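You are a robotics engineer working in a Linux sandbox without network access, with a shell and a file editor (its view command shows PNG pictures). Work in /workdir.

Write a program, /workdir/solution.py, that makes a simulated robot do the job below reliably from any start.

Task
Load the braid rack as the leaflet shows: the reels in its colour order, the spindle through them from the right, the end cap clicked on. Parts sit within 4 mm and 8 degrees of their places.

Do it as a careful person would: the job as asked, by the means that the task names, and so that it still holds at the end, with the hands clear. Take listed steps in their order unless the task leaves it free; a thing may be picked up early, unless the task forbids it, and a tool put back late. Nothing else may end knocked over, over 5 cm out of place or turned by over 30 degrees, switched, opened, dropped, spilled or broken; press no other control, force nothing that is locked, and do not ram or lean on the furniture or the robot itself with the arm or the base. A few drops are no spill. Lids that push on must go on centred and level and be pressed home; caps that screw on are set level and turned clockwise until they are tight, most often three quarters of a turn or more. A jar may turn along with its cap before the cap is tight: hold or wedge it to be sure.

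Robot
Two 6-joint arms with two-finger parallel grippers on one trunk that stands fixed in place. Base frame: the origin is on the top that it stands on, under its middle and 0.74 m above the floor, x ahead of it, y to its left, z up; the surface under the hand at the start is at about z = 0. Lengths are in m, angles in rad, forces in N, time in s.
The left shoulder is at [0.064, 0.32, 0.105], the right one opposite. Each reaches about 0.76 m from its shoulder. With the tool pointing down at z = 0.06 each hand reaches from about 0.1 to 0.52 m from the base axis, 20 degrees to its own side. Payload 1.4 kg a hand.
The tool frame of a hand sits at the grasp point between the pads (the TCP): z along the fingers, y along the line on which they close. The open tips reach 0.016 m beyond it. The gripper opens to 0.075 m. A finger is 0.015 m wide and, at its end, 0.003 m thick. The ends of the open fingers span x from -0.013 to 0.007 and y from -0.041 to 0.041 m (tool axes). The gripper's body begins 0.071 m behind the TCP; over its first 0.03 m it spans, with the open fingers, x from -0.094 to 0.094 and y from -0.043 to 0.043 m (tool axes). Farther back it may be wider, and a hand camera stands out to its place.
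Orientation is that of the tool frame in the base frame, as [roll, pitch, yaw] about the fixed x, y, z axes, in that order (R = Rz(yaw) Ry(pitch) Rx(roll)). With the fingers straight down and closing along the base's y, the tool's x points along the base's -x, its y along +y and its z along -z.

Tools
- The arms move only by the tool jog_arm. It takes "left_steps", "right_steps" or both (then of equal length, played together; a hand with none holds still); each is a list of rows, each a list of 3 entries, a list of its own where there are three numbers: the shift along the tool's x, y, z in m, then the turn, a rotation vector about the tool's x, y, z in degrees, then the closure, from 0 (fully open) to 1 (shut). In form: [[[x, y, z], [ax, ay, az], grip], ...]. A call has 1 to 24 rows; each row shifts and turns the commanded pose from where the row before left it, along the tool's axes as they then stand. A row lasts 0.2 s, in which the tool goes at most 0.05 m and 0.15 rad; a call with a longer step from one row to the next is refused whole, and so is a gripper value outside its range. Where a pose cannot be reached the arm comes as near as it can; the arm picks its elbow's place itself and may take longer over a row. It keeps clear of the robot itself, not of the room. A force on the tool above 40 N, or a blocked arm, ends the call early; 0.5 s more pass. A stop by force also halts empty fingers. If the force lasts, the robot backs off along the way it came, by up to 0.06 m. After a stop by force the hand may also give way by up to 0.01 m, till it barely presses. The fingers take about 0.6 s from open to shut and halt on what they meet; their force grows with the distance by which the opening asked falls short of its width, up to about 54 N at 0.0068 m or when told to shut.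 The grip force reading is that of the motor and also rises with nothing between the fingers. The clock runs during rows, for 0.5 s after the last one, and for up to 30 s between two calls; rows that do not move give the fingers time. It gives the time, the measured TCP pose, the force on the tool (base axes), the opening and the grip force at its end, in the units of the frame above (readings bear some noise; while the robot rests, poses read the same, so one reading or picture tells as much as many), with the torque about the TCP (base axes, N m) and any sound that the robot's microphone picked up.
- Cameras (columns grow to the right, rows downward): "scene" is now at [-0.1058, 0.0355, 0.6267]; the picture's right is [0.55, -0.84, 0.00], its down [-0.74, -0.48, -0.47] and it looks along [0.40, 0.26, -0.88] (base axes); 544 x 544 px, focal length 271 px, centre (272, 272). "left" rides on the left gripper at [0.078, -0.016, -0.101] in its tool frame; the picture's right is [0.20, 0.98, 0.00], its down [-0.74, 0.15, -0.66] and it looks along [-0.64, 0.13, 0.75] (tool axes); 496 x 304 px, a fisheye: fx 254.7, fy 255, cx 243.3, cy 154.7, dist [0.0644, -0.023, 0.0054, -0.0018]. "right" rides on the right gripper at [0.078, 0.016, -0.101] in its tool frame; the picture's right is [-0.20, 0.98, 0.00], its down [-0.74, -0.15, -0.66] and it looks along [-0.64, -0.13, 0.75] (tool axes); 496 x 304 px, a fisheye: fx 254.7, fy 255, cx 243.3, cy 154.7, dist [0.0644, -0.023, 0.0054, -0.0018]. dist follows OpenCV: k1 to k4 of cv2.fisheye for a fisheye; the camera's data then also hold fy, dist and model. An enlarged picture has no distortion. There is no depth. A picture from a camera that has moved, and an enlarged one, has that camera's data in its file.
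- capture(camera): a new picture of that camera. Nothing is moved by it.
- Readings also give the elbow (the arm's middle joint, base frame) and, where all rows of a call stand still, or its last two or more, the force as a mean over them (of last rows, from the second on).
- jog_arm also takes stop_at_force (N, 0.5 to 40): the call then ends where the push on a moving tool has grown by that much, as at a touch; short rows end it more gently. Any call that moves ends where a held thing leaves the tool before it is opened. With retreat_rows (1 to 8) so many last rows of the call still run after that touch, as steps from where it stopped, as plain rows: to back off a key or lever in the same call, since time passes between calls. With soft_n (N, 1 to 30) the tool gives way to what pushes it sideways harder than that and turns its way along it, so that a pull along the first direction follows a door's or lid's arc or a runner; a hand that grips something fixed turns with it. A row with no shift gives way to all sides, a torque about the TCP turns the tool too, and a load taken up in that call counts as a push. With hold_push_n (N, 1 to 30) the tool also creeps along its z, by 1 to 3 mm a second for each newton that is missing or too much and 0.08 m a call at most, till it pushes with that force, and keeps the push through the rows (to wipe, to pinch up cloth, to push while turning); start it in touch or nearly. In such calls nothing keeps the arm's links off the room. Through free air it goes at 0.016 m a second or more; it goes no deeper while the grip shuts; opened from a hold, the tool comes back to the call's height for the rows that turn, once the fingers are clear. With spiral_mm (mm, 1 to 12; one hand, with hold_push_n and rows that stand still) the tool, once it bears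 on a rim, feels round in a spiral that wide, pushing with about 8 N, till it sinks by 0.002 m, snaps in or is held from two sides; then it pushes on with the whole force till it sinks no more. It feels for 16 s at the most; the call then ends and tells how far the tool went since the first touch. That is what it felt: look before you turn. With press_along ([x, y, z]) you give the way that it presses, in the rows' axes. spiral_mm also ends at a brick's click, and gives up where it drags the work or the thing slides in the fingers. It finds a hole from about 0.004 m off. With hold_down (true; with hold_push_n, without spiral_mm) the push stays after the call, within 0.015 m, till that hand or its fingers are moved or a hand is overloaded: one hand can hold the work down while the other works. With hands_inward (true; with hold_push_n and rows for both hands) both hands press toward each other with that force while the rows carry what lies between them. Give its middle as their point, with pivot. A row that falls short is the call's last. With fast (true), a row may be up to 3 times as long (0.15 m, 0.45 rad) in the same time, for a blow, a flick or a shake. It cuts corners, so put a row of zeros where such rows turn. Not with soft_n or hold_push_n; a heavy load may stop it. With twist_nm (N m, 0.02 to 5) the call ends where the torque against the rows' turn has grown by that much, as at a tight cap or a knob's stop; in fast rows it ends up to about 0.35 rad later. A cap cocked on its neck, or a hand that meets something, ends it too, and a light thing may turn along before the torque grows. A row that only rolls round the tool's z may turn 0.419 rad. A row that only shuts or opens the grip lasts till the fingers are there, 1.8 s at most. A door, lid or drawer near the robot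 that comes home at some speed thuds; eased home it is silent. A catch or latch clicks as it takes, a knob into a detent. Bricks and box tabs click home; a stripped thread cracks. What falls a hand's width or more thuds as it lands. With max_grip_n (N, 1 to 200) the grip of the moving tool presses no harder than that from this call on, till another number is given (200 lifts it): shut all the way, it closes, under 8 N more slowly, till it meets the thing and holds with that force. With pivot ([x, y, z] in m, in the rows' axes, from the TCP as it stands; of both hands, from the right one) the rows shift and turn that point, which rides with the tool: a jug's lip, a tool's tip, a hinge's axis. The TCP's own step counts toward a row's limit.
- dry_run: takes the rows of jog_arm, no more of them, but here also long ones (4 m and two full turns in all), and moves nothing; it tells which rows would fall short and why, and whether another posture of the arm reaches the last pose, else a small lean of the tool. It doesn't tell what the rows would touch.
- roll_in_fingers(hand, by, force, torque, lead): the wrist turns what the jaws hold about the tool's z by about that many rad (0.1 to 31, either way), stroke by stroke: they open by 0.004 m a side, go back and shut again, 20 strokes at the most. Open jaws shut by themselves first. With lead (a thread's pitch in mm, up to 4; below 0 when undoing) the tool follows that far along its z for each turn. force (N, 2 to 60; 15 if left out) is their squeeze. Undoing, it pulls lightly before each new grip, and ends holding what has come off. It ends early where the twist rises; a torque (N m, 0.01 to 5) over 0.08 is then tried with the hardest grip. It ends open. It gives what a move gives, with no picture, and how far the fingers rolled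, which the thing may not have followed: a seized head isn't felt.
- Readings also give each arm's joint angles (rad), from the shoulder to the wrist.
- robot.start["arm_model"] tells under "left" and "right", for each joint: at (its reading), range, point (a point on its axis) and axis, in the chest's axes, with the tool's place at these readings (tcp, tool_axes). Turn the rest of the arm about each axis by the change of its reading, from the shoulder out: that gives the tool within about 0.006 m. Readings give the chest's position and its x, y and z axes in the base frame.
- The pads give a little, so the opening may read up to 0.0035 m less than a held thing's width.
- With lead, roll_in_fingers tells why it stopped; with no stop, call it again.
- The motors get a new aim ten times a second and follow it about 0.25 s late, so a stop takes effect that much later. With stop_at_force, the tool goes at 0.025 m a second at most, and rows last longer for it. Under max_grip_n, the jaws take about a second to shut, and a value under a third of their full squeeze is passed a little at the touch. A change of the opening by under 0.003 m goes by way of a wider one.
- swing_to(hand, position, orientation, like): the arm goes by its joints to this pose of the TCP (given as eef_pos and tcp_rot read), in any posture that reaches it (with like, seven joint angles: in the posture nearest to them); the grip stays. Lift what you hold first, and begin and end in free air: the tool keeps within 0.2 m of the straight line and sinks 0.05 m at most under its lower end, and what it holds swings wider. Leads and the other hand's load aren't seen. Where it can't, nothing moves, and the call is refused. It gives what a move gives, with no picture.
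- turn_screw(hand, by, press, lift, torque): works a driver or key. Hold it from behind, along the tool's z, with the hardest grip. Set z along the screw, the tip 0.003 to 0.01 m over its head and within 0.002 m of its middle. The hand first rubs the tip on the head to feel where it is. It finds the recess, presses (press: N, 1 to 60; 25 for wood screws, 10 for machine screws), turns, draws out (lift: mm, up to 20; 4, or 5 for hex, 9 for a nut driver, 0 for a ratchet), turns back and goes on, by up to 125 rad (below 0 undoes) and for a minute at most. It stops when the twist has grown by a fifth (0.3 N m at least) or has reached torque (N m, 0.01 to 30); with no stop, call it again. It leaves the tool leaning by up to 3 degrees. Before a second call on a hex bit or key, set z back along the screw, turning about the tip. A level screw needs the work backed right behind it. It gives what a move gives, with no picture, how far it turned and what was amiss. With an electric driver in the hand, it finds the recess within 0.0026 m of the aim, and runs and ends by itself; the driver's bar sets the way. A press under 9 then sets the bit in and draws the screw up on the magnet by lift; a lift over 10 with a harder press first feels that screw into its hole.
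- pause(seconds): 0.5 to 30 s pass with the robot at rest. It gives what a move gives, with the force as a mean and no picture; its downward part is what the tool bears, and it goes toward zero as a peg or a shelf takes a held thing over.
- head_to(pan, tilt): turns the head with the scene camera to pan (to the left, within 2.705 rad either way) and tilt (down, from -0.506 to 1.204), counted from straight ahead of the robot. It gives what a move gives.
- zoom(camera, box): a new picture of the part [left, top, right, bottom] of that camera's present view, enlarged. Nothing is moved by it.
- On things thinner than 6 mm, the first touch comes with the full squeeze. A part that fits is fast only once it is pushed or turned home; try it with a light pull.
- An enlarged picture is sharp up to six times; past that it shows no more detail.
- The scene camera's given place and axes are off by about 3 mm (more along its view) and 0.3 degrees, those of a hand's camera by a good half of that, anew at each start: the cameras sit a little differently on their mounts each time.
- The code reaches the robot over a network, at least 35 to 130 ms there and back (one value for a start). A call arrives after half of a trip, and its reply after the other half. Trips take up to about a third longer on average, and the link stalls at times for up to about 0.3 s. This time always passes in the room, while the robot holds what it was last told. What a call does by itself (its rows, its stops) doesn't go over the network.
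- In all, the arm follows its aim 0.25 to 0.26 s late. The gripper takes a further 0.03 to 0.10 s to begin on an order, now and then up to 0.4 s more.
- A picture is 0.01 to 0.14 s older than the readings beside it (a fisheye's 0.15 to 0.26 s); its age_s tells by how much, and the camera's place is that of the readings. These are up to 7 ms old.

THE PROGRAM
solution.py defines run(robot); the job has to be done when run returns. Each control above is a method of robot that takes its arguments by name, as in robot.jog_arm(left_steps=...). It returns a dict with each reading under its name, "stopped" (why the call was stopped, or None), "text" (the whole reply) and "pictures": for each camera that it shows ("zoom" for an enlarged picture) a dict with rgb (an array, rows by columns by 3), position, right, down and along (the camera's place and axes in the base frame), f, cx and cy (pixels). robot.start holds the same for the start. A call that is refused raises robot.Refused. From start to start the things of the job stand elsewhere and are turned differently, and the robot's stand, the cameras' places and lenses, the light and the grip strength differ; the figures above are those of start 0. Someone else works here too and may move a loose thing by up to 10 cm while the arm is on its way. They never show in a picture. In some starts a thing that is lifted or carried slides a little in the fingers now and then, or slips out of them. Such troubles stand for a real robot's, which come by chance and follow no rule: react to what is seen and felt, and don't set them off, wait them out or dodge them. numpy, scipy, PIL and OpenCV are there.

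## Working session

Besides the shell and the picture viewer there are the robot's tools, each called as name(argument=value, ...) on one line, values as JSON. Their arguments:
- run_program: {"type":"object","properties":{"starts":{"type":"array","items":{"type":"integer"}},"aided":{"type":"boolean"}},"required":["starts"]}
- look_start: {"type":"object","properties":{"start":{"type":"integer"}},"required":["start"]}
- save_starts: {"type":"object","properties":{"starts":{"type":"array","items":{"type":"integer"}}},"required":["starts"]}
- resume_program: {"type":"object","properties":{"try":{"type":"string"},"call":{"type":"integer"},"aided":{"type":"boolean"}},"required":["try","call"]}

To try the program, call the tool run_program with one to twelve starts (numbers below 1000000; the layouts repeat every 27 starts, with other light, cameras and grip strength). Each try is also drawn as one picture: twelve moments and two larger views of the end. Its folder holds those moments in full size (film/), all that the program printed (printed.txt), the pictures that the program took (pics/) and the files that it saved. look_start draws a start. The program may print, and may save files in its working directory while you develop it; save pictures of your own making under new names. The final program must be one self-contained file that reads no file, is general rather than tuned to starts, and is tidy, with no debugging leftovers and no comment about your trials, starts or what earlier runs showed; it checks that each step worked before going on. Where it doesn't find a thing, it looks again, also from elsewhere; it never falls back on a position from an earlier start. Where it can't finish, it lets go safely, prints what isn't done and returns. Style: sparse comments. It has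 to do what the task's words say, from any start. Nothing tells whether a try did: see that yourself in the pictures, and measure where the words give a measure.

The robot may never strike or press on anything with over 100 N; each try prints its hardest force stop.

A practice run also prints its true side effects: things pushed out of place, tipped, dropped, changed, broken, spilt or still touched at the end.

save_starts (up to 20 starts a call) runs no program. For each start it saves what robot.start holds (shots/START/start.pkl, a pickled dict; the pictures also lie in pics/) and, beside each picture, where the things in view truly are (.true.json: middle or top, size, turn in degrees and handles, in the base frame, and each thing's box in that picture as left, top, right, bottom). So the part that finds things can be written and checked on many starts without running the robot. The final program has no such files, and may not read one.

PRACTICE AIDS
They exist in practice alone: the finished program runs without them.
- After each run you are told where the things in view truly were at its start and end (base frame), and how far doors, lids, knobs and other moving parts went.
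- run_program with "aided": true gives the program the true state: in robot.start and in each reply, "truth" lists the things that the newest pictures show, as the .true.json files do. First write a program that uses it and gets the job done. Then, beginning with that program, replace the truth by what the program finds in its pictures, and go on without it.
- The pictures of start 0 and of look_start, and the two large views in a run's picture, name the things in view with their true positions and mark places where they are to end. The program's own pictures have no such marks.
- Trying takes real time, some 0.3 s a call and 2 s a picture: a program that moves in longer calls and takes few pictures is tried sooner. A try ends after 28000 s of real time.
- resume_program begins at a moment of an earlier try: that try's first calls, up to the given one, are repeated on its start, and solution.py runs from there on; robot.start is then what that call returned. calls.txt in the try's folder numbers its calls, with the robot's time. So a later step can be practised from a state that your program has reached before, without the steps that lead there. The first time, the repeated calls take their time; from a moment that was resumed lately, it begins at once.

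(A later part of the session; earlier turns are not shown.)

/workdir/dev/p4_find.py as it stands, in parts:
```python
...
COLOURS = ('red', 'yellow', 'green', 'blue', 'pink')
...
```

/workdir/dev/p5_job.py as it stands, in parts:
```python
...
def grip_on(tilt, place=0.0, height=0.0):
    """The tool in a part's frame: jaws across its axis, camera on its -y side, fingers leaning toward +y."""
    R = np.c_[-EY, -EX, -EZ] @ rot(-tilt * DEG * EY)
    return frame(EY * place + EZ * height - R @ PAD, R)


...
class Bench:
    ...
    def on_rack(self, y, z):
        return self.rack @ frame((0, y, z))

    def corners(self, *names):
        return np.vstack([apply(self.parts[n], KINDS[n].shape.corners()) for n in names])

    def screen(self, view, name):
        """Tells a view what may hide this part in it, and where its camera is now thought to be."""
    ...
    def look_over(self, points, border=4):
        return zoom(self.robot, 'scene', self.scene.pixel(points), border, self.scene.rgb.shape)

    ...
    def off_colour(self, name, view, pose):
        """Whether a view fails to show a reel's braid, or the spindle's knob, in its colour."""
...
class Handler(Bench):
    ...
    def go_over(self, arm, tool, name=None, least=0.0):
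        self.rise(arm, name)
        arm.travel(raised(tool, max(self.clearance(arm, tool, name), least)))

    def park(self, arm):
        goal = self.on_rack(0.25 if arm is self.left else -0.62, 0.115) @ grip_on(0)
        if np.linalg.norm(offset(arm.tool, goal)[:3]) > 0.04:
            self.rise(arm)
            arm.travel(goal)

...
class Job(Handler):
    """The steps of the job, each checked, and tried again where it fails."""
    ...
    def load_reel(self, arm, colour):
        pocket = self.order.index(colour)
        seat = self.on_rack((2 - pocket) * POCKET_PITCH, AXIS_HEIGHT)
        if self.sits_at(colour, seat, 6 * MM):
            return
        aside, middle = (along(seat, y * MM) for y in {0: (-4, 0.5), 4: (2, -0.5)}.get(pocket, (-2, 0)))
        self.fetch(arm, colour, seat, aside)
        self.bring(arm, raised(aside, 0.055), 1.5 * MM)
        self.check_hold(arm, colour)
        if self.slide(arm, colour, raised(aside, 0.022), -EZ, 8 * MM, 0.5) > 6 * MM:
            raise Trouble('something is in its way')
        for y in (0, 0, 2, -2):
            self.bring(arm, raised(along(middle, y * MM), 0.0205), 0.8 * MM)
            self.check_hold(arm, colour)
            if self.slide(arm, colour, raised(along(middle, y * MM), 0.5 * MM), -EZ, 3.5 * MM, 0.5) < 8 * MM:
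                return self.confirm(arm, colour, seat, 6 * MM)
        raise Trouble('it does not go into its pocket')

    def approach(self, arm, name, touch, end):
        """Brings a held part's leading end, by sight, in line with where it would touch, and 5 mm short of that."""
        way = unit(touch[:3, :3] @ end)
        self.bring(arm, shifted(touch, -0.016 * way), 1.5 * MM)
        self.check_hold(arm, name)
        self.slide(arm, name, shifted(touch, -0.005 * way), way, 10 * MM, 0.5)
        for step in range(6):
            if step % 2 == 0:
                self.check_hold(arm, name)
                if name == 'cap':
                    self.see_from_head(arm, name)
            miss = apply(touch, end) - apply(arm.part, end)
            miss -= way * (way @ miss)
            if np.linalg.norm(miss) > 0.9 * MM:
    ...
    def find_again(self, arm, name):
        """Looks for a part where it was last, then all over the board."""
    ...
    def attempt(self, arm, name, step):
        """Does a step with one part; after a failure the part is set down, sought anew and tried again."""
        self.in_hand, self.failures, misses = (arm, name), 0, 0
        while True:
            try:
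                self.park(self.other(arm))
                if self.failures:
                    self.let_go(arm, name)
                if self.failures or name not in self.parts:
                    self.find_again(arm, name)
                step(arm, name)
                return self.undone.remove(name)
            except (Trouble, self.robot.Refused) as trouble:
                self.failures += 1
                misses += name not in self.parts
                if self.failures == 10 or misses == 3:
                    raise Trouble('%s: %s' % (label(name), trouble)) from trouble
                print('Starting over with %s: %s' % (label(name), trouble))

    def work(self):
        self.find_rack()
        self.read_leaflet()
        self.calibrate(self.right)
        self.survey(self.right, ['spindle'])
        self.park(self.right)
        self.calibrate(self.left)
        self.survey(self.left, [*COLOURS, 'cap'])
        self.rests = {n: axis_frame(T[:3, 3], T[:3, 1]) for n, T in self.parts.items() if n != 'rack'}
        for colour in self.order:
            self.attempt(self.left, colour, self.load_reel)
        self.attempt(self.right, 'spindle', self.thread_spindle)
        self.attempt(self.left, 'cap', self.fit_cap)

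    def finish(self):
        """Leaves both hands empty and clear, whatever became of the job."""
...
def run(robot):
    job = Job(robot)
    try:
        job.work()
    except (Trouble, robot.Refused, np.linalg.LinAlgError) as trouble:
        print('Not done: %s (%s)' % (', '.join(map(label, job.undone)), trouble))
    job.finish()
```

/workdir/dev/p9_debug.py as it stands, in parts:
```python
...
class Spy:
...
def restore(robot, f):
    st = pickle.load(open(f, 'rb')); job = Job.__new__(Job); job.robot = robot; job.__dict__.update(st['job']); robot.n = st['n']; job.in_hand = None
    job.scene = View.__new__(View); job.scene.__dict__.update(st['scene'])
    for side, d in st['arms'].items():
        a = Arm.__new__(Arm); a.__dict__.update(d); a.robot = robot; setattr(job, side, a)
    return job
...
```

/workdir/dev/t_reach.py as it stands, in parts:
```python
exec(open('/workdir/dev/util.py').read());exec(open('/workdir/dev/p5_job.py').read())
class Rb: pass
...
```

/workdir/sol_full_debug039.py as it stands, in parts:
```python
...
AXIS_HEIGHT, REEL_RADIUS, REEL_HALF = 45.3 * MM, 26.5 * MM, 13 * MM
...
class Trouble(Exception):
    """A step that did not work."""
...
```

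```bash
cd /workdir; cat dev/p3_arm.py; cat dev/build.sh; cat dev/x11.py dev/x16.py dev/t_rev.py
```

```text
# ---------------------------------------------------------------- arms

PAD = np.array([-2.5, 0, 9]) * MM
OPEN, BLOCKED = 75.2 * MM, 8.0


class Trouble(Exception):
    """A step that did not work."""


class Arm:
    """An arm whose poses are true ones: what its readings are off by is learnt from its camera."""

    # Errors of the joints' zeros, of their play, of the camera's mount, of the arm's foot and of the held part.
    OFFSET, PLAY, MOUNT, FOOT, HOLD = (slice(k, k + 6) for k in range(0, 30, 6))
    PLAY_SIZE = 0.22 * DEG
    BACKLASH = np.array([0.05, 0, 0, 0.1, 0.2, 0.28]) * DEG
    STIFFNESS = np.array([250, 250, 250, 17.5, 15, 10])
    MARGIN = np.array([0.05, 0.05, 0.3, 0.06, 0.05, 0.05])

    def __init__(self, robot, side):
        self.robot, self.side, start = robot, side, robot.start
        model = start['arm_model'][side]
        chest = frame(start['chest position'], np.transpose(start['chest axes']))
        self.real = np.linalg.norm(model['axis'], axis=1) > 0.5
        self.at, self.limits = np.array(model['at'])[self.real], np.array(model['range'])[self.real].T
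        self.pivots = apply(chest, model['point'])[self.real]
        self.axes = unit(model['axis'] @ chest[:3, :3].T)[self.real]
        self.home = chest @ frame(model['tcp'], Rotation.from_matrix(np.transpose(model['tool_axes'])).as_matrix())
        self.errors = np.zeros(30)
        self.doubt = block_diag(np.eye(6) * (2 * DEG) ** 2, np.eye(6) * self.PLAY_SIZE ** 2,
                                spread(1.8, 0.2), spread(6, 0.6), spread(0, 0))
        self.q, self.slack, self.grip, self.hold = self.at, np.zeros(6), 0.0, np.eye(4)
        self.clicked = False
        self.take(start)
        self.command = self.read
        self.lens = start['pictures'][side]
        self.mount = inv(self.read) @ View(self.lens).pose

    def take(self, reply):
        q = np.array(reply[self.side + '_joint angles'])[self.real]
        travel = np.abs(q - self.q)
        kept = np.ones(30)
        kept[self.PLAY] = np.exp(-travel / 0.05)
        fresh = (1 - kept ** 2) * self.PLAY_SIZE ** 2
        fresh[self.OFFSET] = (0.4 * DEG) ** 2 * travel.max()
        self.errors, self.doubt = self.errors * kept, self.doubt * np.outer(kept, kept) + np.diag(fresh)
        self.slack = np.clip(self.slack - (q - self.q), -self.BACKLASH, self.BACKLASH)
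        self.q, self.reply = q, reply
        self.read = frame(reply[self.side + '_eef_pos'],
                          Rotation.from_euler('xyz', reply[self.side + '_tcp_rot']).as_matrix())
        self.rounding = inv(self.forward(q)[0]) @ self.read
        self.gap, self.force = reply[self.side + '_finger_gap'], np.array(reply[self.side + '_wrist_force'])
        for sound in re.findall('snap|click|pop', ' '.join(re.findall('heard.*', reply.get('text', '')))):
            self.clicked = sound != 'pop'

    def forward(self, q):
        """The tool's pose at these joint angles, and its Jacobian."""
        T, lines = np.eye(4), []
        for pivot, axis, angle in zip(self.pivots, self.axes, q - self.at):
            lines.append((apply(T, pivot), T[:3, :3] @ axis))
            R = rot(axis * angle)
            T = T @ frame(pivot - R @ pivot, R)
        T = T @ self.home
        pivots, axes = np.swapaxes(lines, 0, 1)
        return T, np.c_[np.cross(axes, T[:3, 3] - pivots), axes].T

    def true_pose(self, q, errors=None):
        errors = self.errors if errors is None else errors
        q = q + errors[self.OFFSET] + errors[self.PLAY] + self.slack
        return nudged(np.eye(4), errors[self.FOOT]) @ self.forward(q)[0]

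    def reach(self, pose, q, low, high):
        """From q on, the joint angles within bounds that come nearest to a pose, its place counting most.

        Also tells how far they stay from the bounds (below 0: how far the pose is out of reach)."""
        q, weight = np.clip(q, low, high), np.repeat([1, 0.01], 3)
        for _ in range(30):
            T, J = self.forward(q)
            miss = np.r_[pose[:3, 3] - T[:3, 3], rotvec(pose[:3, :3] @ T[:3, :3].T)]
            step = lsq_linear(np.r_[J * weight[:, None], 3e-4 * np.eye(6)], np.r_[miss * weight, np.zeros(6)],
                              (low - q, high - q), 'bvls').x
            if np.abs(step).max() < 3e-5:
                break
            q = q + step * min(1, 0.4 / np.abs(step).max())
        return q, min((q - low).min(), (high - q).min()) - 20 * np.linalg.norm(miss[:3]) - np.linalg.norm(miss[3:])

    def solve(self, goal):
        """The joint readings for a true pose, and their leeway."""
        goal = inv(nudged(np.eye(4), self.errors[self.FOOT])) @ goal
        bearing = [np.arctan2(*(T[1::-1, 3] - self.pivots[0, 1::-1])) for T in (goal, self.home)]
        q = np.r_[self.at[0] + (bearing[0] - bearing[1]) * self.axes[0, 2], self.at[1:5], 0]
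        error = self.errors[self.OFFSET] + self.errors[self.PLAY] + self.slack
        q, leeway = self.reach(goal, q, self.limits[0] + self.MARGIN + error, self.limits[1] - self.MARGIN + error)
        return q - error, leeway

    def tool_by(self, errors):
        return self.true_pose(self.q, errors) @ self.rounding

    def camera_by(self, errors):
        return self.tool_by(errors) @ nudged(self.mount, errors[self.MOUNT])

    def part_by(self, errors):
        return self.tool_by(errors) @ nudged(self.hold, errors[self.HOLD])

    tool = property(lambda self: self.tool_by(self.errors))
    camera = property(lambda self: self.camera_by(self.errors))
    part = property(lambda self: self.part_by(self.errors))
    holds = property(lambda self: self.grip == 1 and self.gap > 15 * MM)

    def carry(self, pose, doubt):
        """Takes it that the hand holds a round part at about this pose; the doubt is that at the pads."""
        self.hold = inv(self.tool) @ axis_frame(pose[:3, 3], pose[:3, 1], -self.tool[:3, 2])
        lever = np.eye(6)
        lever[:3, 3:] = np.cross(np.eye(3), apply(inv(self.hold), PAD))
        self.errors[self.HOLD] = self.doubt[self.HOLD] = self.doubt[:, self.HOLD] = 0
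        self.doubt[self.HOLD, self.HOLD] = lever @ doubt @ lever.T

    def tool_for(self, pose):
        """The tool's pose that brings the held part to this one."""
        return pose @ inv(self.hold @ nudged(np.eye(4), self.errors[self.HOLD] * (1, 1, 1, 1, 0, 1)))

    def rows(self, aims, pace):
        """Rows that take the commanded pose through the aims, given as the readings would give them."""
        rows, q = [], self.q
        for aim in aims:
            q, leeway = self.reach(aim, q, self.limits[0] + self.MARGIN / 2, self.limits[1] - self.MARGIN / 2)
            aim = aim if leeway > 0 else self.forward(q)[0]
            x = offset(self.command, aim)
            n = int(max(np.linalg.norm(x[:3]) / pace, np.linalg.norm(x[3:]) / min(5 * pace, 0.14))) + 1
            rows += [[(rot(-x[3:] * k / n) @ x[:3] / n).tolist(), (x[3:] / n / DEG).tolist(), self.grip]
                     for k in range(n)]
            self.command = aim
        return rows

    def play(self, aims, pace=0.035, **options):
        rows = self.rows(aims + aims[-1:], pace)
        for k in range(0, len(rows), 24):
            follow(self.robot.jog_arm(**{self.side + '_steps': rows[k:k + 24]}, **options), self)

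    def halt(self):
        """Makes the pose at which the arm stands the commanded one."""
        self.command, read = self.read, self.reply
        with contextlib.suppress(self.robot.Refused):
            self.take(self.robot.swing_to(hand=self.side, position=read[self.side + '_eef_pos'],
                                          orientation=read[self.side + '_tcp_rot'],
                                          like=read[self.side + '_joint angles']))

    def aim(self, goal):
        return self.forward(self.solve(goal)[0])[0]

    def move(self, goal, pace=0.02, **options):
        self.play([self.aim(goal)], pace, **options)

    def route(self, goal, stride):
        """Aims that lead to a far pose by the joints, its height changing evenly."""
        q, z = self.solve(goal)[0], self.tool[2, 3]
        n, aims = int(np.abs(q - self.q).max() / stride) + 1, []
        for s in np.arange(1, n + 1) / n:
            T = self.true_pose(self.q + s * (q - self.q))
            T[2, 3] = z + s * (goal[2, 3] - z)
            aims.append(self.aim(T))
        return aims

    def travel(self, goal):
        self.play(self.route(goal, 0.12), 0.045)

    def gets_to(self, over, goal):
        """Whether the robot itself is out of the way, to one pose and down from there to another."""
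        aims = [self.command, *self.route(over, 0.4), self.aim(goal)]
        rows = [[x[:3].tolist(), (x[3:] / DEG).tolist(), self.grip] for x in map(offset, aims, aims[1:])]
        return 'would meet' not in self.robot.dry_run(**{self.side + '_steps': rows})['text']

    def settle(self, goal, within, point):
        """Works against the joints' friction till a point that rides on the tool is where the goal has it."""
        q, leeway = self.solve(goal)
        goal = goal if leeway > 0 else self.true_pose(q)
        for _ in range(5):
            x, miss = offset(self.tool, goal), apply(goal, point) - apply(self.tool, point)
            there = np.linalg.norm(miss) < within and np.linalg.norm(x[3:]) < 0.6 * DEG
            if there or -unit(miss) @ self.force > BLOCKED:
                return
            self.play([nudged(self.command, 0.75 * x)])

    def nudge(self, shift, point):
        """Shifts a point on the tool by the three big joints alone; the wrist, which has most play, stays put."""
        T, J = self.forward(self.q)
        lever = T[:3, :3] @ point
        step = J[:, :3] @ np.linalg.solve(J[:3, :3] + np.cross(J[3:, :3].T, lever).T, shift)
        self.play([frame(self.command[:3, 3] + step[:3], rot(step[3:]) @ self.command[:3, :3])])

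    def per_newton(self, way, point):
        """The commanded pose, as a function of the force with which the tool is to push at a point from here."""
        q, command, (T, J) = self.q, self.command, self.forward(self.q)
        give = J.T @ np.r_[way, np.cross(point - self.tool[:3, 3], way)] / self.STIFFNESS
        return lambda force: self.forward(q + force * give)[0] @ inv(T) @ command

    def lag(self, way):
        return way @ (self.command[:3, 3] - self.read[:3, 3])

    def set_grip(self, gap, **options):
        self.grip = float(np.clip(1 - gap / OPEN, 0, 1))
        self.play([self.command], **options)

    def pixel(self, X):
        C = apply(inv(self.camera), X)
        across = np.linalg.norm(C[..., :2], axis=-1, keepdims=True) + 1e-9
        angle = np.arctan2(across, C[..., 2:]).clip(0, 1.4)
        angle *= np.polyval(np.r_[self.lens['dist'][::-1], 1], angle ** 2)
        return C[..., :2] * angle / across * self.lens['f'] + (self.lens['cx'], self.lens['cy'])

    def look(self, points, border=6):
        """An enlarged picture that holds the points, as far as the camera's view does."""
        view = zoom(self.robot, self.side, self.pixel(points), border, self.lens['rgb'].shape)
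        view.pose = self.camera
        return view

    def observe(self, view, shape, place, least=0.5, blur=spread(0.25, 0.15)):
        """Kalman step: a thing whose pose is place(errors) is sought in a view, and the errors are corrected."""
        own, pose, now = view.source == self.side, place(self.errors), self.camera

        def seeming(errors):
            return now @ inv(self.camera_by(errors)) @ place(errors) if own else place(errors)
        H = np.transpose([offset(pose, seeming(self.errors + d)) / 1e-5 for d in np.eye(30) * 1e-5])
        doubt = H @ self.doubt @ H.T + blur
        rough = np.sqrt(np.trace(doubt[3:, 3:])) > 2 * DEG
        fit = search(shape, view, [pose], doubt, *((60, 10, 10) if rough else (8, 3, 3)))
        if fit.share < least or fit.support < 15:
            return False
        gain = self.doubt @ H.T
        self.errors = self.errors + gain @ np.linalg.solve(doubt, offset(pose, fit.pose))
        self.doubt = self.doubt - gain @ fit.info @ np.linalg.inv(np.eye(6) + doubt @ fit.info) @ gain.T
        self.doubt = (self.doubt + self.doubt.T) / 2
        return True


def follow(reply, *arms):
    """Takes the readings after a move of these arms, which must have come to its end."""
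    for arm in arms:
        arm.take(reply)
    if reply['stopped'] or re.search('short|out of reach', reply['text']):
        for arm in arms:
            arm.halt()
        raise Trouble('a move ended early: %s' % (reply['stopped'] or 'out of reach'))


def zoom(robot, camera, uv, border, shape):
    """The enlarged square of a camera's view that holds the pixels."""
    size = np.array(shape[1::-1])
    low, high = uv.min(0).clip(0, size), uv.max(0).clip(0, size)
    half = np.clip((high - low).max() / 2 + border, size.max() / 12, size.min() / 2)
    middle = np.clip((low + high) / 2, half, size - half)
    box = np.r_[middle - half, middle + half].round().astype(int).tolist()
    return View(robot.zoom(camera=camera, box=box)['pictures']['zoom'], camera)
#!/bin/sh
cd /workdir/dev && cat p1_geom.py p2_vision.py p3_arm.py p4_find.py p5_job.py "$@" > ../solution.py && python3 -m py_compile ../solution.py && wc -l ../solution.py
_run = run
def run(robot):
    try:
        _run(Spy(robot))
    except Exception:
        say(traceback.format_exc()); print(traceback.format_exc()[-400:])
    _log.flush(); print(*[l.strip()[8:].replace('a move ended early: ','').replace('stopped in row','row').replace('dropped on purpose','DROP').split(' play<')[0][:42] for l in open('log.txt') if l.startswith(('TROUBLE', '##'))and 'TROUBLE' in l], sep=' | ')
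def run(robot):
    robot = Spy(robot); job = restore(robot, CK); name = CK.split('ck_')[1][:-4]; rng = np.random.default_rng(0)
    way = job.rack[:3, 1]
    if name == 'cap':
        arm, end, way = job.left, MOUTH, -way; job.park(job.right)
        home = job.on_rack(CAP_HOME, HOLE_HEIGHT); touch = along(home, 0.027); job.fetch(arm, name, home, along(touch, 0.016))
    else:
        arm, end = job.right, TIP; job.park(job.left)
        touch = job.on_rack(-RACK_HALF - SPINDLE_HALF - 0.014, HOLE_HEIGHT); job.fetch(arm, name, job.on_rack(SPINDLE_HOME - 5 * MM, HOLE_HEIGHT), along(touch, -0.02))
    res = {0: [], 1: []}
    for k in range(12):
        mode = k % 2
        T = touch @ frame(rng.normal(size=3) * (2, 0, 2) * MM)
        job.approach(arm, name, T, end)
        miss = lambda: (apply(arm.part, end) - apply(T, end))[[0, 2]] / MM
        row = [miss()]
        if mode: arm.play([arm.read])
        row.append(miss())
        for _ in range(2):
            arm.play([shifted(arm.command, way * 5 * MM)], 0.006); row.append(miss())
        res[mode].append(np.ravel(row))
    for m in res: print(m); print(np.array(res[m])); print(np.sqrt((np.array(res[m]) ** 2).mean(0)))
exec(open('/workdir/dev/util.py').read()); exec(open('/workdir/dev/p4_find.py').read())
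import re
for d in sorted(glob.glob('/workdir/runs/03[79]_start*')):
    d=d.split('/')[-1]
    J=pickle.load(open(f'/workdir/runs/{d}/ck_spindle.pkl','rb'))['job']; parts=J['parts']
    n=int(re.search(r'fit(\d+) rack .*see_from_head',open(f'/workdir/runs/{d}/log.txt').read()).group(1))
    p,(v,)=loadfit(d,n); out=[]; wrong=[]
    for c in COLOURS:
        v.screens=[(RACK,parts['rack'],.5*MM)]+[(REEL,parts[o],.5*MM) for o in COLOURS if o!=c]
        P,uv,_=v.outline(REEL,parts[c]); t=tints(sample(v.smooth,(uv[None]+uv.mean(0))/2))-J['board']['scene']
        out.append(likeness(t,c).mean()); wrong.append(max(likeness(t,o).mean() for o in COLOURS if o!=c))
    print(d,np.array(out),np.array(wrong))
```

```bash
cd /workdir; cat dev/p9_debug.py; cat dev/sum.sh; cat dev/p4_find.py
```

```text
# ---------------------------------------------------------------- DEBUG (development only)
import pickle, time, traceback, inspect
from PIL import Image
np.set_printoptions(precision=1, suppress=True, linewidth=200)
_log = open('log.txt', 'w')
JOB = None
def say(*a):
    print(*a, file=_log, flush=True)
def sx(x): return np.r_[x[:3] / MM, x[3:] / DEG]
def ps(T): return f'{T[:3, 3] / MM} ax{np.degrees(np.array([np.arctan2(-T[0, 1], T[1, 1]), np.arcsin(np.clip(T[2, 1], -1, 1))]))}'
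def who():
    return '<'.join(f.function for f in inspect.stack(0)[2:6] if f.function not in ('<module>', 'run', 'wrapped', '<genexpr>'))
def draw(view, items, scale=1.5, gamma=0.8):
    im = cv2.resize((255 * (view.rgb / 255.) ** gamma).astype(np.uint8), None, fx=scale, fy=scale, interpolation=cv2.INTER_CUBIC)
    for shape, T in items:
        P, uv, n = view.outline(shape, T)
        if not len(P): continue
        gap, st = view.nearest_edges(uv, n, 2.5)
        for u, m, g, s in zip(uv, n, gap, st):
            t = np.array([-m[1], m[0]]) * 1.5; a = ((u - t + .5) * scale - .5) * 16; b = ((u + t + .5) * scale - .5) * 16
            cv2.line(im, tuple(a.astype(int).tolist()), tuple(b.astype(int).tolist()), (0, 255, 255) if abs(g) < 1 and s > .3 else (255, 0, 255), 1, cv2.LINE_AA, 4)
    return im
_search = search; _n = [0]
NAMES = {id(RACK): 'rack', id(REEL): 'reel', id(CAP): 'cap', id(SPINDLE): 'spindle'}
def search(shape, view, guesses, doubt, *a, **k):
    views = [view]; t = time.process_time(); fit = _search(shape, view, guesses, doubt, *a, **k); _n[0] += 1
    nm = NAMES.get(id(shape), 'other')
    sd = sx(np.sqrt(np.diag(np.linalg.inv(fit.info + np.linalg.inv(doubt)))))
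    say(f'  fit{_n[0]:03d} {nm} call{getattr(views[0], "call", 0)} share {fit.share:.2f} sup {fit.support:.0f} chi {fit.surprise:.0f} d{sx(offset(guesses[0], fit.pose))} sd{sd} at {ps(fit.pose)} {time.process_time() - t:.1f}s {who()}')
    Image.fromarray(np.hstack([cv2.resize(draw(v, [(shape, fit.pose)]), (744, 744)) for v in views])).save(f'fit{_n[0]:03d}_{nm}.jpg', quality=85)
    pickle.dump(dict(views=[dict(call=getattr(v, 'call', 0), size=v.size, pose=v.pose, screens=[(NAMES.get(id(s), getattr(s, 'gap', None)), T, m) for s, T, m in v.screens]) for v in views], guesses=guesses, doubt=doubt, shape=nm, pose=fit.pose, a=a, k=k), open(f'fit{_n[0]:03d}.pkl', 'wb'))
    return fit
_hand_shape = hand_shape
def hand_shape(gap):
    s = _hand_shape(gap); s.gap = gap; return s
_zoom = zoom
def zoom(robot, *a, **k):
    v = _zoom(robot, *a, **k); v.call = robot.n; return v
_shrunk = View.shrunk
def shrunk(self, k):
    v = _shrunk(self, k); v.call = getattr(self, 'call', 0); return v
View.shrunk = shrunk
class Spy:
    def __init__(s, robot): s.robot = robot; s.start = robot.start; s.n = 0; s.Refused = robot.Refused
    def __getattr__(s, name):
        def wrapped(**k):
            s.n += 1
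            r = getattr(s.robot, name)(**k)
            if name == 'dry_run': 'every' in r['text'] or say('  DRY', s.n, r['text'][:120].replace('\n', ' '))
            elif name not in ('zoom', 'capture'):
                ex = [x for x in r['text'].split('\n') if not x.startswith(('left_', 'right_', 'chest', 'head', 'time_s', 'left joints', 'right joints'))]
                if ex or r.get('stopped'): say('  !!', s.n, r.get('stopped'), ex)
            if 'left_steps' in k and 'right_steps' in k: say(s.n, 'both', *[f"{a[0]} {np.array(r[a + '_eef_pos']) / MM} {np.degrees(r[a + '_tcp_rot'])} F{np.array(r[a + '_wrist_force'])}" for a in ('left', 'right')])
            if 'truth' in r and name == 'zoom':
                now = {(t['name'], tuple(t['centre']), t.get('yaw') if abs(t.get('tilt') - 90) > 3 else 0, t.get('tilt')) for t in r['truth'] if t['name'] in ('braid reel', 'steel spindle', 'end cap', 'braid rack')}
                new = now - s.__dict__.setdefault('seen', set()); s.seen |= now
                if new: say('  truth', s.n, *sorted(new))
            return r
        return wrapped
_play = Arm.play
def play(self, aims, *a, **k):
    ok = False
    try:
        _play(self, aims, *a, **k); ok = True
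    finally:
        lag = offset(self.read, self.command)
        say(f'{self.robot.n} t{self.reply["time_s"]} {self.side[0]} {who()} tcp{self.tool[:3, 3] / MM} lag{self.read[:3, :3] @ lag[:3] / MM}{self.read[:3, :3] @ lag[3:] / DEG} F{self.force} gap {self.gap / MM:.1f} gf {self.reply[self.side + "_gripper_force"]} {k or ""} {"" if ok else "STOPPED"}')
Arm.play = play
_settle = Arm.settle
def settle(self, goal, within, point):
    miss = lambda: apply(goal, point) - apply(self.tool, point)
    _settle(self, goal, within, point)
    say('   settled', bool(np.linalg.norm(miss()) < within), miss() / MM, offset(self.tool, goal)[3:] / DEG)
Arm.settle = settle
_best = best_of
def best_of(options, *r, **k):
    t = time.process_time(); b = _best(options, *r, **k)
    if b is None: say('  PLAN none', time.process_time() - t); return b
    g = b[1] if len(b) > 1 else b[0]
    say(f'  PLAN base {[c for c, o in options if o is b][0]:.1f} of {len(options)} in {time.process_time() - t:.1f}s', 'grip', apply(g, PAD) / MM, 'z', g[:3, 2] * 100, 'y', g[:3, 1] * 100, [round(float(f(*b)), 1) for f in r[:-1]]); return b
_pick = Job.pick
def pick(self, arm, name, turn, grip):
    self.grip = grip; t = self.parts[name] @ turn @ grip; say('  PICK', name, ps(self.parts[name]), 'tool z', t[:3, 2] * 100, 'y', t[:3, 1] * 100); return _pick(self, arm, name, turn, grip)
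Job.pick = pick
_check = Job.check_hold
def check_hold(self, arm, name, fresh=False):
    try: _check(self, arm, name, fresh)
    finally:
        g = inv(arm.part) @ arm.tool
        say(f'  HOLD {name} {between(g[1, :3], self.grip[1, :3]) / DEG:.1f}deg', (apply(g, PAD) - apply(self.grip, PAD)) / MM, f'cost {self.crowding(arm, name, self.goal, g):.1f} {self.strain(arm, self.goal @ g):.1f}')
Job.check_hold = check_hold
def checkpoint(job, name):
    st = dict(job={k: v for k, v in job.__dict__.items() if k not in ('robot', 'left', 'right', 'scene', 'in_hand')}, n=job.robot.n, scene=job.scene, arms={a.side: {k: v for k, v in a.__dict__.items() if k != 'robot'} for a in (job.left, job.right)})
    st['scene'] = job.scene.__dict__
    pickle.dump(st, open(f'ck_{name}.pkl', 'wb')); say('##### checkpoint', name, 'call', job.robot.n)
def restore(robot, f):
    st = pickle.load(open(f, 'rb')); job = Job.__new__(Job); job.robot = robot; job.__dict__.update(st['job']); robot.n = st['n']; job.in_hand = None
    job.scene = View.__new__(View); job.scene.__dict__.update(st['scene'])
    for side, d in st['arms'].items():
        a = Arm.__new__(Arm); a.__dict__.update(d); a.robot = robot; setattr(job, side, a)
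    return job
_attempt = Job.attempt
def attempt(self, arm, name, step):
    checkpoint(self, name); return _attempt(self, arm, name, step)
Job.attempt = attempt
def _tinit(self, *a):
    Exception.__init__(self, *a); say('TROUBLE', *a, who())
Trouble.__init__ = _tinit
#!/bin/sh
for d in /workdir/runs/$1_start*; do echo -n "${d##*start}: "; /workdir/dev/sg.sh ${d##*/} 0 100000 'TROUBLE|####|snap' | sed 's/##### checkpoint //; s/ call [0-9]*//; s/!!.*heard: //' | cut -c1-50 | tr '\n' ' '; echo; done


# ---------------------------------------------------------------- finding things by colour

COLOURS = ('red', 'yellow', 'green', 'blue', 'pink')

# Log of red to green, of blue to green and of brightness, each against the work board's wood: middle and width.
TINTS = {
    'red': ((0.85, 0.34, -0.8), (0.2, 0.15, 0.5)),
    'yellow': ((0.12, -0.62, -0.5), (0.13, 0.22, 0.5)),
    'green': ((-0.72, -0.15, -0.9), (0.25, 0.17, 0.5)),
    'blue': ((-0.62, 0.68, -0.9), (0.25, 0.2, 0.5)),
    'pink': ((0.36, 0.34, -0.3), (0.14, 0.12, 0.4)),
    'rack': ((0.22, -0.02, -0.75), (0.11, 0.13, 0.4)),
    'cap': ((-0.27, 0.29, -1.55), (0.2, 0.12, 0.45)),
    'spindle': ((-0.12, 0.22, -0.1), (0.1, 0.11, 0.45)),
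    'knob': ((0.15, -0.11, -0.4), (0.12, 0.14, 0.6)),
    'paper': ((-0.1, 0.22, 0.3), (0.08, 0.09, 0.2)),
}
CELL = 2 * MM
TABLE = np.stack(np.meshgrid(np.arange(0, 0.56, CELL), np.arange(-0.4, 0.85, CELL), 0.0, indexing='ij'), -1)[:, :, 0]


def tints(rgb):
    L = np.log(np.asarray(rgb, np.float32) + 15)
    return np.stack([L[..., 0] - L[..., 1], L[..., 2] - L[..., 1], L.mean(-1)], -1)


def board_tint(tint):
    """The tint of the bright, warm surface among these: the work board."""
    warm = tint[(tint[:, 0] > -0.03) & (np.abs(tint[:, 0] - tint[:, 1] - 0.53) < 0.31)]
    return np.median(warm[warm[:, 2] > np.median(warm[:, 2]) - 0.1], 0) if len(warm) else np.array([0.1, -0.25, 5])


def likeness(tint, name):
    middle, width = TINTS[name]
    return np.exp(-0.5 * np.square(np.square((tint - middle) / width).sum(-1)) / 4).astype(np.float32)


def peaks(score, apart, count, least):
    found = np.argwhere((score == ndimage.maximum_filter(score, apart)) & (score > least))
    return sorted(map(tuple, found), key=lambda p: -score[p])[:count]


def spots(like, width, length, count=3):
    """Places and headings at which a map of the table holds a patch of this size, the best first."""
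    r = int(0.6 * length / CELL) + 8
    x, y = np.mgrid[-r:r + 1, -r:r + 1] * CELL
    yaws, scores = np.arange(-90, 90, 4 if length > 2 * width - CELL else 180) * DEG, []
    for yaw in yaws:
        out = np.maximum(np.abs(x * np.cos(yaw) + y * np.sin(yaw)) - width / 2,
                         np.abs(y * np.cos(yaw) - x * np.sin(yaw)) - length / 2)
        inside, round_it = out <= 0, (out > 0.2 * width) & (out < 0.2 * width + 10 * MM)
        scores.append(cv2.filter2D(like, -1, inside / inside.sum() - 1.4 * round_it / round_it.sum()))
    best = np.argmax(scores, 0)
    return [(TABLE[p], yaws[best[p]]) for p in peaks(cv2.GaussianBlur(np.max(scores, 0), (0, 0), 1), r, count, 0.15)]


def printed_places(tint):
    """Pixels round which there is much print on paper."""
    paper = cv2.morphologyEx(likeness(tint, 'paper'), cv2.MORPH_CLOSE, np.ones((21, 21)))
    ink = cv2.morphologyEx(tint[..., 2], cv2.MORPH_BLACKHAT, np.ones((21, 21))).clip(0, 0.6)
    return [np.array(p[::-1]) for p in peaks(cv2.GaussianBlur(paper * ink, (0, 0), 20), 60, 3, 0.01)]


def colour_rows(tint):
    """The orders, from left to right, of all rows of five touching reels that are drawn on paper."""
    paper = likeness(tint, 'paper') > 0.3
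    drawn = ndimage.binary_fill_holes(paper) & ~paper
    like = np.array([cv2.GaussianBlur(likeness(tint, c) * drawn, (0, 0), 2.5) for c in COLOURS])
    ends = sorted((p[::-1] for m in like for p in peaks(m, 15, 8, 0.25)))
    rows = []
    for a, b in itertools.combinations(np.array(ends), 2):
        u, v = np.linspace(a, b, 21).round().astype(int).T
        bands = like[:, v[::5], u[::5]]
        order = bands.argmax(0)
        if len(set(order)) == 5 and bands.max(0).min() > 0.4 and drawn[v, u].mean() > 0.9:
            rows.append([COLOURS[k] for k in order])
    return rows
```

```bash
cd /workdir; cp -r dev dev_bak6; python3 - <<'E'
p='dev/p5_job.py'; s=open(p).read()
s=s.replace('''        raise Trouble('it does not go into its pocket')
''','''        raise Trouble('it does not go into its pocket')

    def reload_reel(self, arm, colour):
        self.go_over(arm, self.on_rack(0, AXIS_HEIGHT) @ grip_on(10), colour, 0.05)
        self.find_again(arm, colour)
        self.load_reel(arm, colour)

    def review_reels(self):
        """Looks over the loaded rack; a reel that does not show in its pocket is sought and loaded again."""
        self.park(self.left)
        view = self.look_over(self.corners(*COLOURS))
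        for colour in [c for c in self.order if self.off_colour(c, self.screen(view, c), self.parts[c])]:
            self.undone.insert(0, colour)
            self.attempt(self.left, colour, self.reload_reel)
''')
s=s.replace('''            self.attempt(self.left, colour, self.load_reel)
        self.attempt(self.right''','''            self.attempt(self.left, colour, self.load_reel)
        self.review_reels()
        self.attempt(self.right''')
s=s.replace("except (Trouble, self.robot.Refused) as trouble:\n                self.failures += 1","except (Trouble, self.robot.Refused, np.linalg.LinAlgError) as trouble:\n                self.failures += 1")
s=s.replace("except (Trouble, robot.Refused, np.linalg.LinAlgError) as trouble:\n        print('Not done","except Exception as trouble:\n        print('Not done")
open(p,'w').write(s)
E
diff dev_bak6/p5_job.py dev/p5_job.py; grep -n "checkpoint" runs/039_start200/log.txt 2>/dev/null | head; ls runs | tail -13
```

```text
525a526,538
>     def reload_reel(self, arm, colour):
>         self.go_over(arm, self.on_rack(0, AXIS_HEIGHT) @ grip_on(10), colour, 0.05)
>         self.find_again(arm, colour)
>         self.load_reel(arm, colour)
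> 
>     def review_reels(self):
>         """Looks over the loaded rack; a reel that does not show in its pocket is sought and loaded again."""
>         self.park(self.left)
>         view = self.look_over(self.corners(*COLOURS))
>         for colour in [c for c in self.order if self.off_colour(c, self.screen(view, c), self.parts[c])]:
>             self.undone.insert(0, colour)
>             self.attempt(self.left, colour, self.reload_reel)
> 
638c651
<             except (Trouble, self.robot.Refused) as trouble:
---
>             except (Trouble, self.robot.Refused, np.linalg.LinAlgError) as trouble:
655a669
>         self.review_reels()
674c688
<     except (Trouble, robot.Refused, np.linalg.LinAlgError) as trouble:
---
>     except Exception as trouble:
46:##### checkpoint red call 40
104:##### checkpoint yellow call 79
155:##### checkpoint green call 110
213:##### checkpoint blue call 147
270:##### checkpoint pink call 189
328:##### checkpoint spindle call 227
422:##### checkpoint cap call 287
038_start200
039_start200
039_start202
039_start203
039_start204
039_start205
039_start206
039_start207
039_start208
039_start209
039_start210
039_start211
039_start212
```

```bash
cd /workdir; python3 - <<'E'
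p='dev/p5_job.py'; s=open(p).read()
a=s.index('    def reload_reel'); b=s.index('    def review_reels')
s=s[:a]+s[b:]
s=s.replace('''            self.undone.insert(0, colour)
            self.attempt(self.left, colour, self.reload_reel)
''','''            self.undone.insert(0, colour)
            with contextlib.suppress(Trouble):
                self.go_over(self.left, self.parts[colour] @ grip_on(10), colour)
                self.find_again(self.left, colour)
            self.attempt(self.left, colour, self.load_reel)
''')
open(p,'w').write(s)
open('dev/x18.py','w').write('''
def run(robot):
    robot = Spy(robot); job = restore(robot, '/workdir/runs/039_start200/ck_spindle.pkl')
    job.review_reels(); print('plain review', job.undone, robot.n)
    real, count = job.off_colour, [0]
    def fake(name, view, pose):
        count[0] += 1
        return True if view.source == 'scene' and count[0] <= 5 and name in ('red', 'green', 'pink') else real(name, view, pose)
    job.off_colour = fake
    job.review_reels(); print('false alarm', job.undone, robot.n)
    job.attempt(job.right, 'spindle', job.thread_spindle)
    job.attempt(job.left, 'cap', job.fit_cap)
    job.finish(); print(job.undone)
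''')
E
sed -n 524,540p dev/p5_job.py; dev/build.sh p9_debug.py x18.py
```

```text
        raise Trouble('it does not go into its pocket')

    def review_reels(self):
        """Looks over the loaded rack; a reel that does not show in its pocket is sought and loaded again."""
        self.park(self.left)
        view = self.look_over(self.corners(*COLOURS))
        for colour in [c for c in self.order if self.off_colour(c, self.screen(view, c), self.parts[c])]:
            self.undone.insert(0, colour)
            with contextlib.suppress(Trouble):
                self.go_over(self.left, self.parts[colour] @ grip_on(10), colour)
                self.find_again(self.left, colour)
            self.attempt(self.left, colour, self.load_reel)

    def approach(self, arm, name, touch, end):
        """Brings a held part's leading end, by sight, in line with where it would touch, and 5 mm short of that."""
        way = unit(touch[:3, :3] @ end)
        self.bring(arm, shifted(touch, -0.016 * way), 1.5 * MM)
1583 ../solution.py
```

resume_program(try="039_start200", call=227)

```text
start 200: the program crashed; ended at 407 s after 5 calls; force stops 0; side effects: none; picture: runs/040_start200/film.png
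truly, at the start (base frame, m): braid reel middle [0.289, 0.475, 0.041], turned 145.0 degrees; braid reel middle [0.289, 0.64, 0.041], turned 145.0 degrees; braid reel middle [0.289, 0.42, 0.041], turned 145.0 degrees; braid reel middle [0.289, 0.585, 0.041], turned 145.0 degrees; braid reel middle [0.289, 0.53, 0.041], turned 145.0 degrees; steel spindle middle [0.154, 0.025, 0.037], turned -83.0 degrees; end cap middle [0.154, 0.45, 0.033], turned 90.0 degrees; fabric bolt middle [0.414, -0.31, 0.02], turned -89.0 degrees; fabric bolt middle [0.414, 0.81, 0.02], turned -91.0 degrees; braid board middle [0.239, 0.25, 0.02], turned -90.0 degrees; braid rack middle [0.259, 0.25, 0.046], turned -90.0 degrees
truly, at the end (base frame, m): braid reel middle [0.259, 0.314, 0.057], turned 0.0 degrees; braid reel middle [0.259, 0.282, 0.057], turned 180.0 degrees; braid reel middle [0.259, 0.252, 0.057], turned 180.0 degrees; braid reel middle [0.259, 0.22, 0.057], turned 115.0 degrees; braid reel middle [0.259, 0.19, 0.057], turned 0.0 degrees; steel spindle middle [0.154, 0.025, 0.037], turned -90.0 degrees; end cap middle [0.154, 0.45, 0.033], turned 114.0 degrees; braid rack middle [0.259, 0.251, 0.046], turned -90.0 degrees; braid board middle [0.239, 0.25, 0.02], turned -90.0 degrees; fabric bolt middle [0.414, -0.31, 0.02], turned -89.0 degrees; braid leaflet middle [0.486, 0.366, 0.133], turned -86.0 degrees
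plain review ['spindle', 'cap'] 229
Traceback (most recent call last):
  File "solution.py", line 1580, in run
    job.review_reels(); print('false alarm', job.undone, robot.n)
    ~~~~~~~~~~~~~~~~^^
  File "solution.py", line 1307, in review_reels
    self.attempt(self.left, colour, self.load_reel)
    ~~~~~~~~~~~~^^^^^^^^^^^^^^^^^^^^^^^^^^^^^^^^^^^
  File "solution.py", line 1566, in attempt
    checkpoint(self, name); return _attempt(self, arm, name, step)
    ~~~~~~~~~~^^^^^^^^^^^^
  File "solution.py", line 1557, in checkpoint
    pickle.dump(st, open(f'ck_{name}.pkl', 'wb')); say('##### checkpoint', name, 'call', job.robot.n)
    ~~~~~~~~~~~^^^^^^^^^^^^^^^^^^^^^^^^^^^^^^^^^^
AttributeError: Can't get local object 'run.<locals>.fake'
```

```bash
cd /workdir; python3 - <<'E'
open('dev/x18.py','w').write('''
def run(robot):
    robot = Spy(robot); job = restore(robot, '/workdir/runs/039_start200/ck_spindle.pkl')
    job.review_reels(); print('plain review', job.undone, robot.n)
    real, count = Job.off_colour, [0]
    def fake(self, name, view, pose):
        count[0] += 1
        return True if view.source == 'scene' and count[0] <= 5 and name in ('red', 'green', 'pink') else real(self, name, view, pose)
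    Job.off_colour = fake
    job.review_reels(); print('false alarm', job.undone, robot.n)
    job.attempt(job.right, 'spindle', job.thread_spindle)
    job.attempt(job.left, 'cap', job.fit_cap)
    job.finish(); print(job.undone)
''')
E
dev/build.sh p9_debug.py x18.py
```

```text
1583 ../solution.py
```

resume_program(try="039_start200", call=227)

```text
start 200: the program ran to its end; ended at 591 s after 123 calls; force stops 0; side effects: none; picture: runs/041_start200/film.png
truly, at the start (base frame, m): braid reel middle [0.289, 0.475, 0.041], turned 145.0 degrees; braid reel middle [0.289, 0.64, 0.041], turned 145.0 degrees; braid reel middle [0.289, 0.42, 0.041], turned 145.0 degrees; braid reel middle [0.289, 0.585, 0.041], turned 145.0 degrees; braid reel middle [0.289, 0.53, 0.041], turned 145.0 degrees; steel spindle middle [0.154, 0.025, 0.037], turned -83.0 degrees; end cap middle [0.154, 0.45, 0.033], turned 90.0 degrees; fabric bolt middle [0.414, -0.31, 0.02], turned -89.0 degrees; fabric bolt middle [0.414, 0.81, 0.02], turned -91.0 degrees; braid board middle [0.239, 0.25, 0.02], turned -90.0 degrees; braid rack middle [0.259, 0.25, 0.046], turned -90.0 degrees
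truly, at the end (base frame, m): braid reel middle [0.259, 0.314, 0.057], turned 0.0 degrees; braid reel middle [0.259, 0.283, 0.057], turned -180.0 degrees; braid reel middle [0.259, 0.252, 0.057], turned -180.0 degrees; braid reel middle [0.259, 0.22, 0.057], turned -180.0 degrees; braid reel middle [0.259, 0.19, 0.057], turned 0.0 degrees; steel spindle middle [0.259, 0.246, 0.057], turned 0.0 degrees; end cap middle [0.258, 0.354, 0.057], turned 1.0 degrees; fabric bolt middle [0.414, -0.31, 0.02], turned -89.0 degrees; braid leaflet middle [0.486, 0.366, 0.133], turned -86.0 degrees; braid rack middle [0.259, 0.251, 0.046], turned -90.0 degrees; braid board middle [0.239, 0.25, 0.02], turned -90.0 degrees; fabric bolt middle [0.414, 0.81, 0.02], turned -91.0 degrees
plain review ['spindle', 'cap'] 229
false alarm ['spindle', 'cap'] 236
[]
```

```bash
cd /workdir; dev/build.sh; awk 'length>120' solution.py | wc -l; python3 -m pyflakes solution.py 2>&1 | head; grep -n "open(\|pickle\|truth\|DEBUG" solution.py; cp solution.py sol_final_a.py
```

```text
1460 ../solution.py
0
python3.13: No module named pyflakes
```

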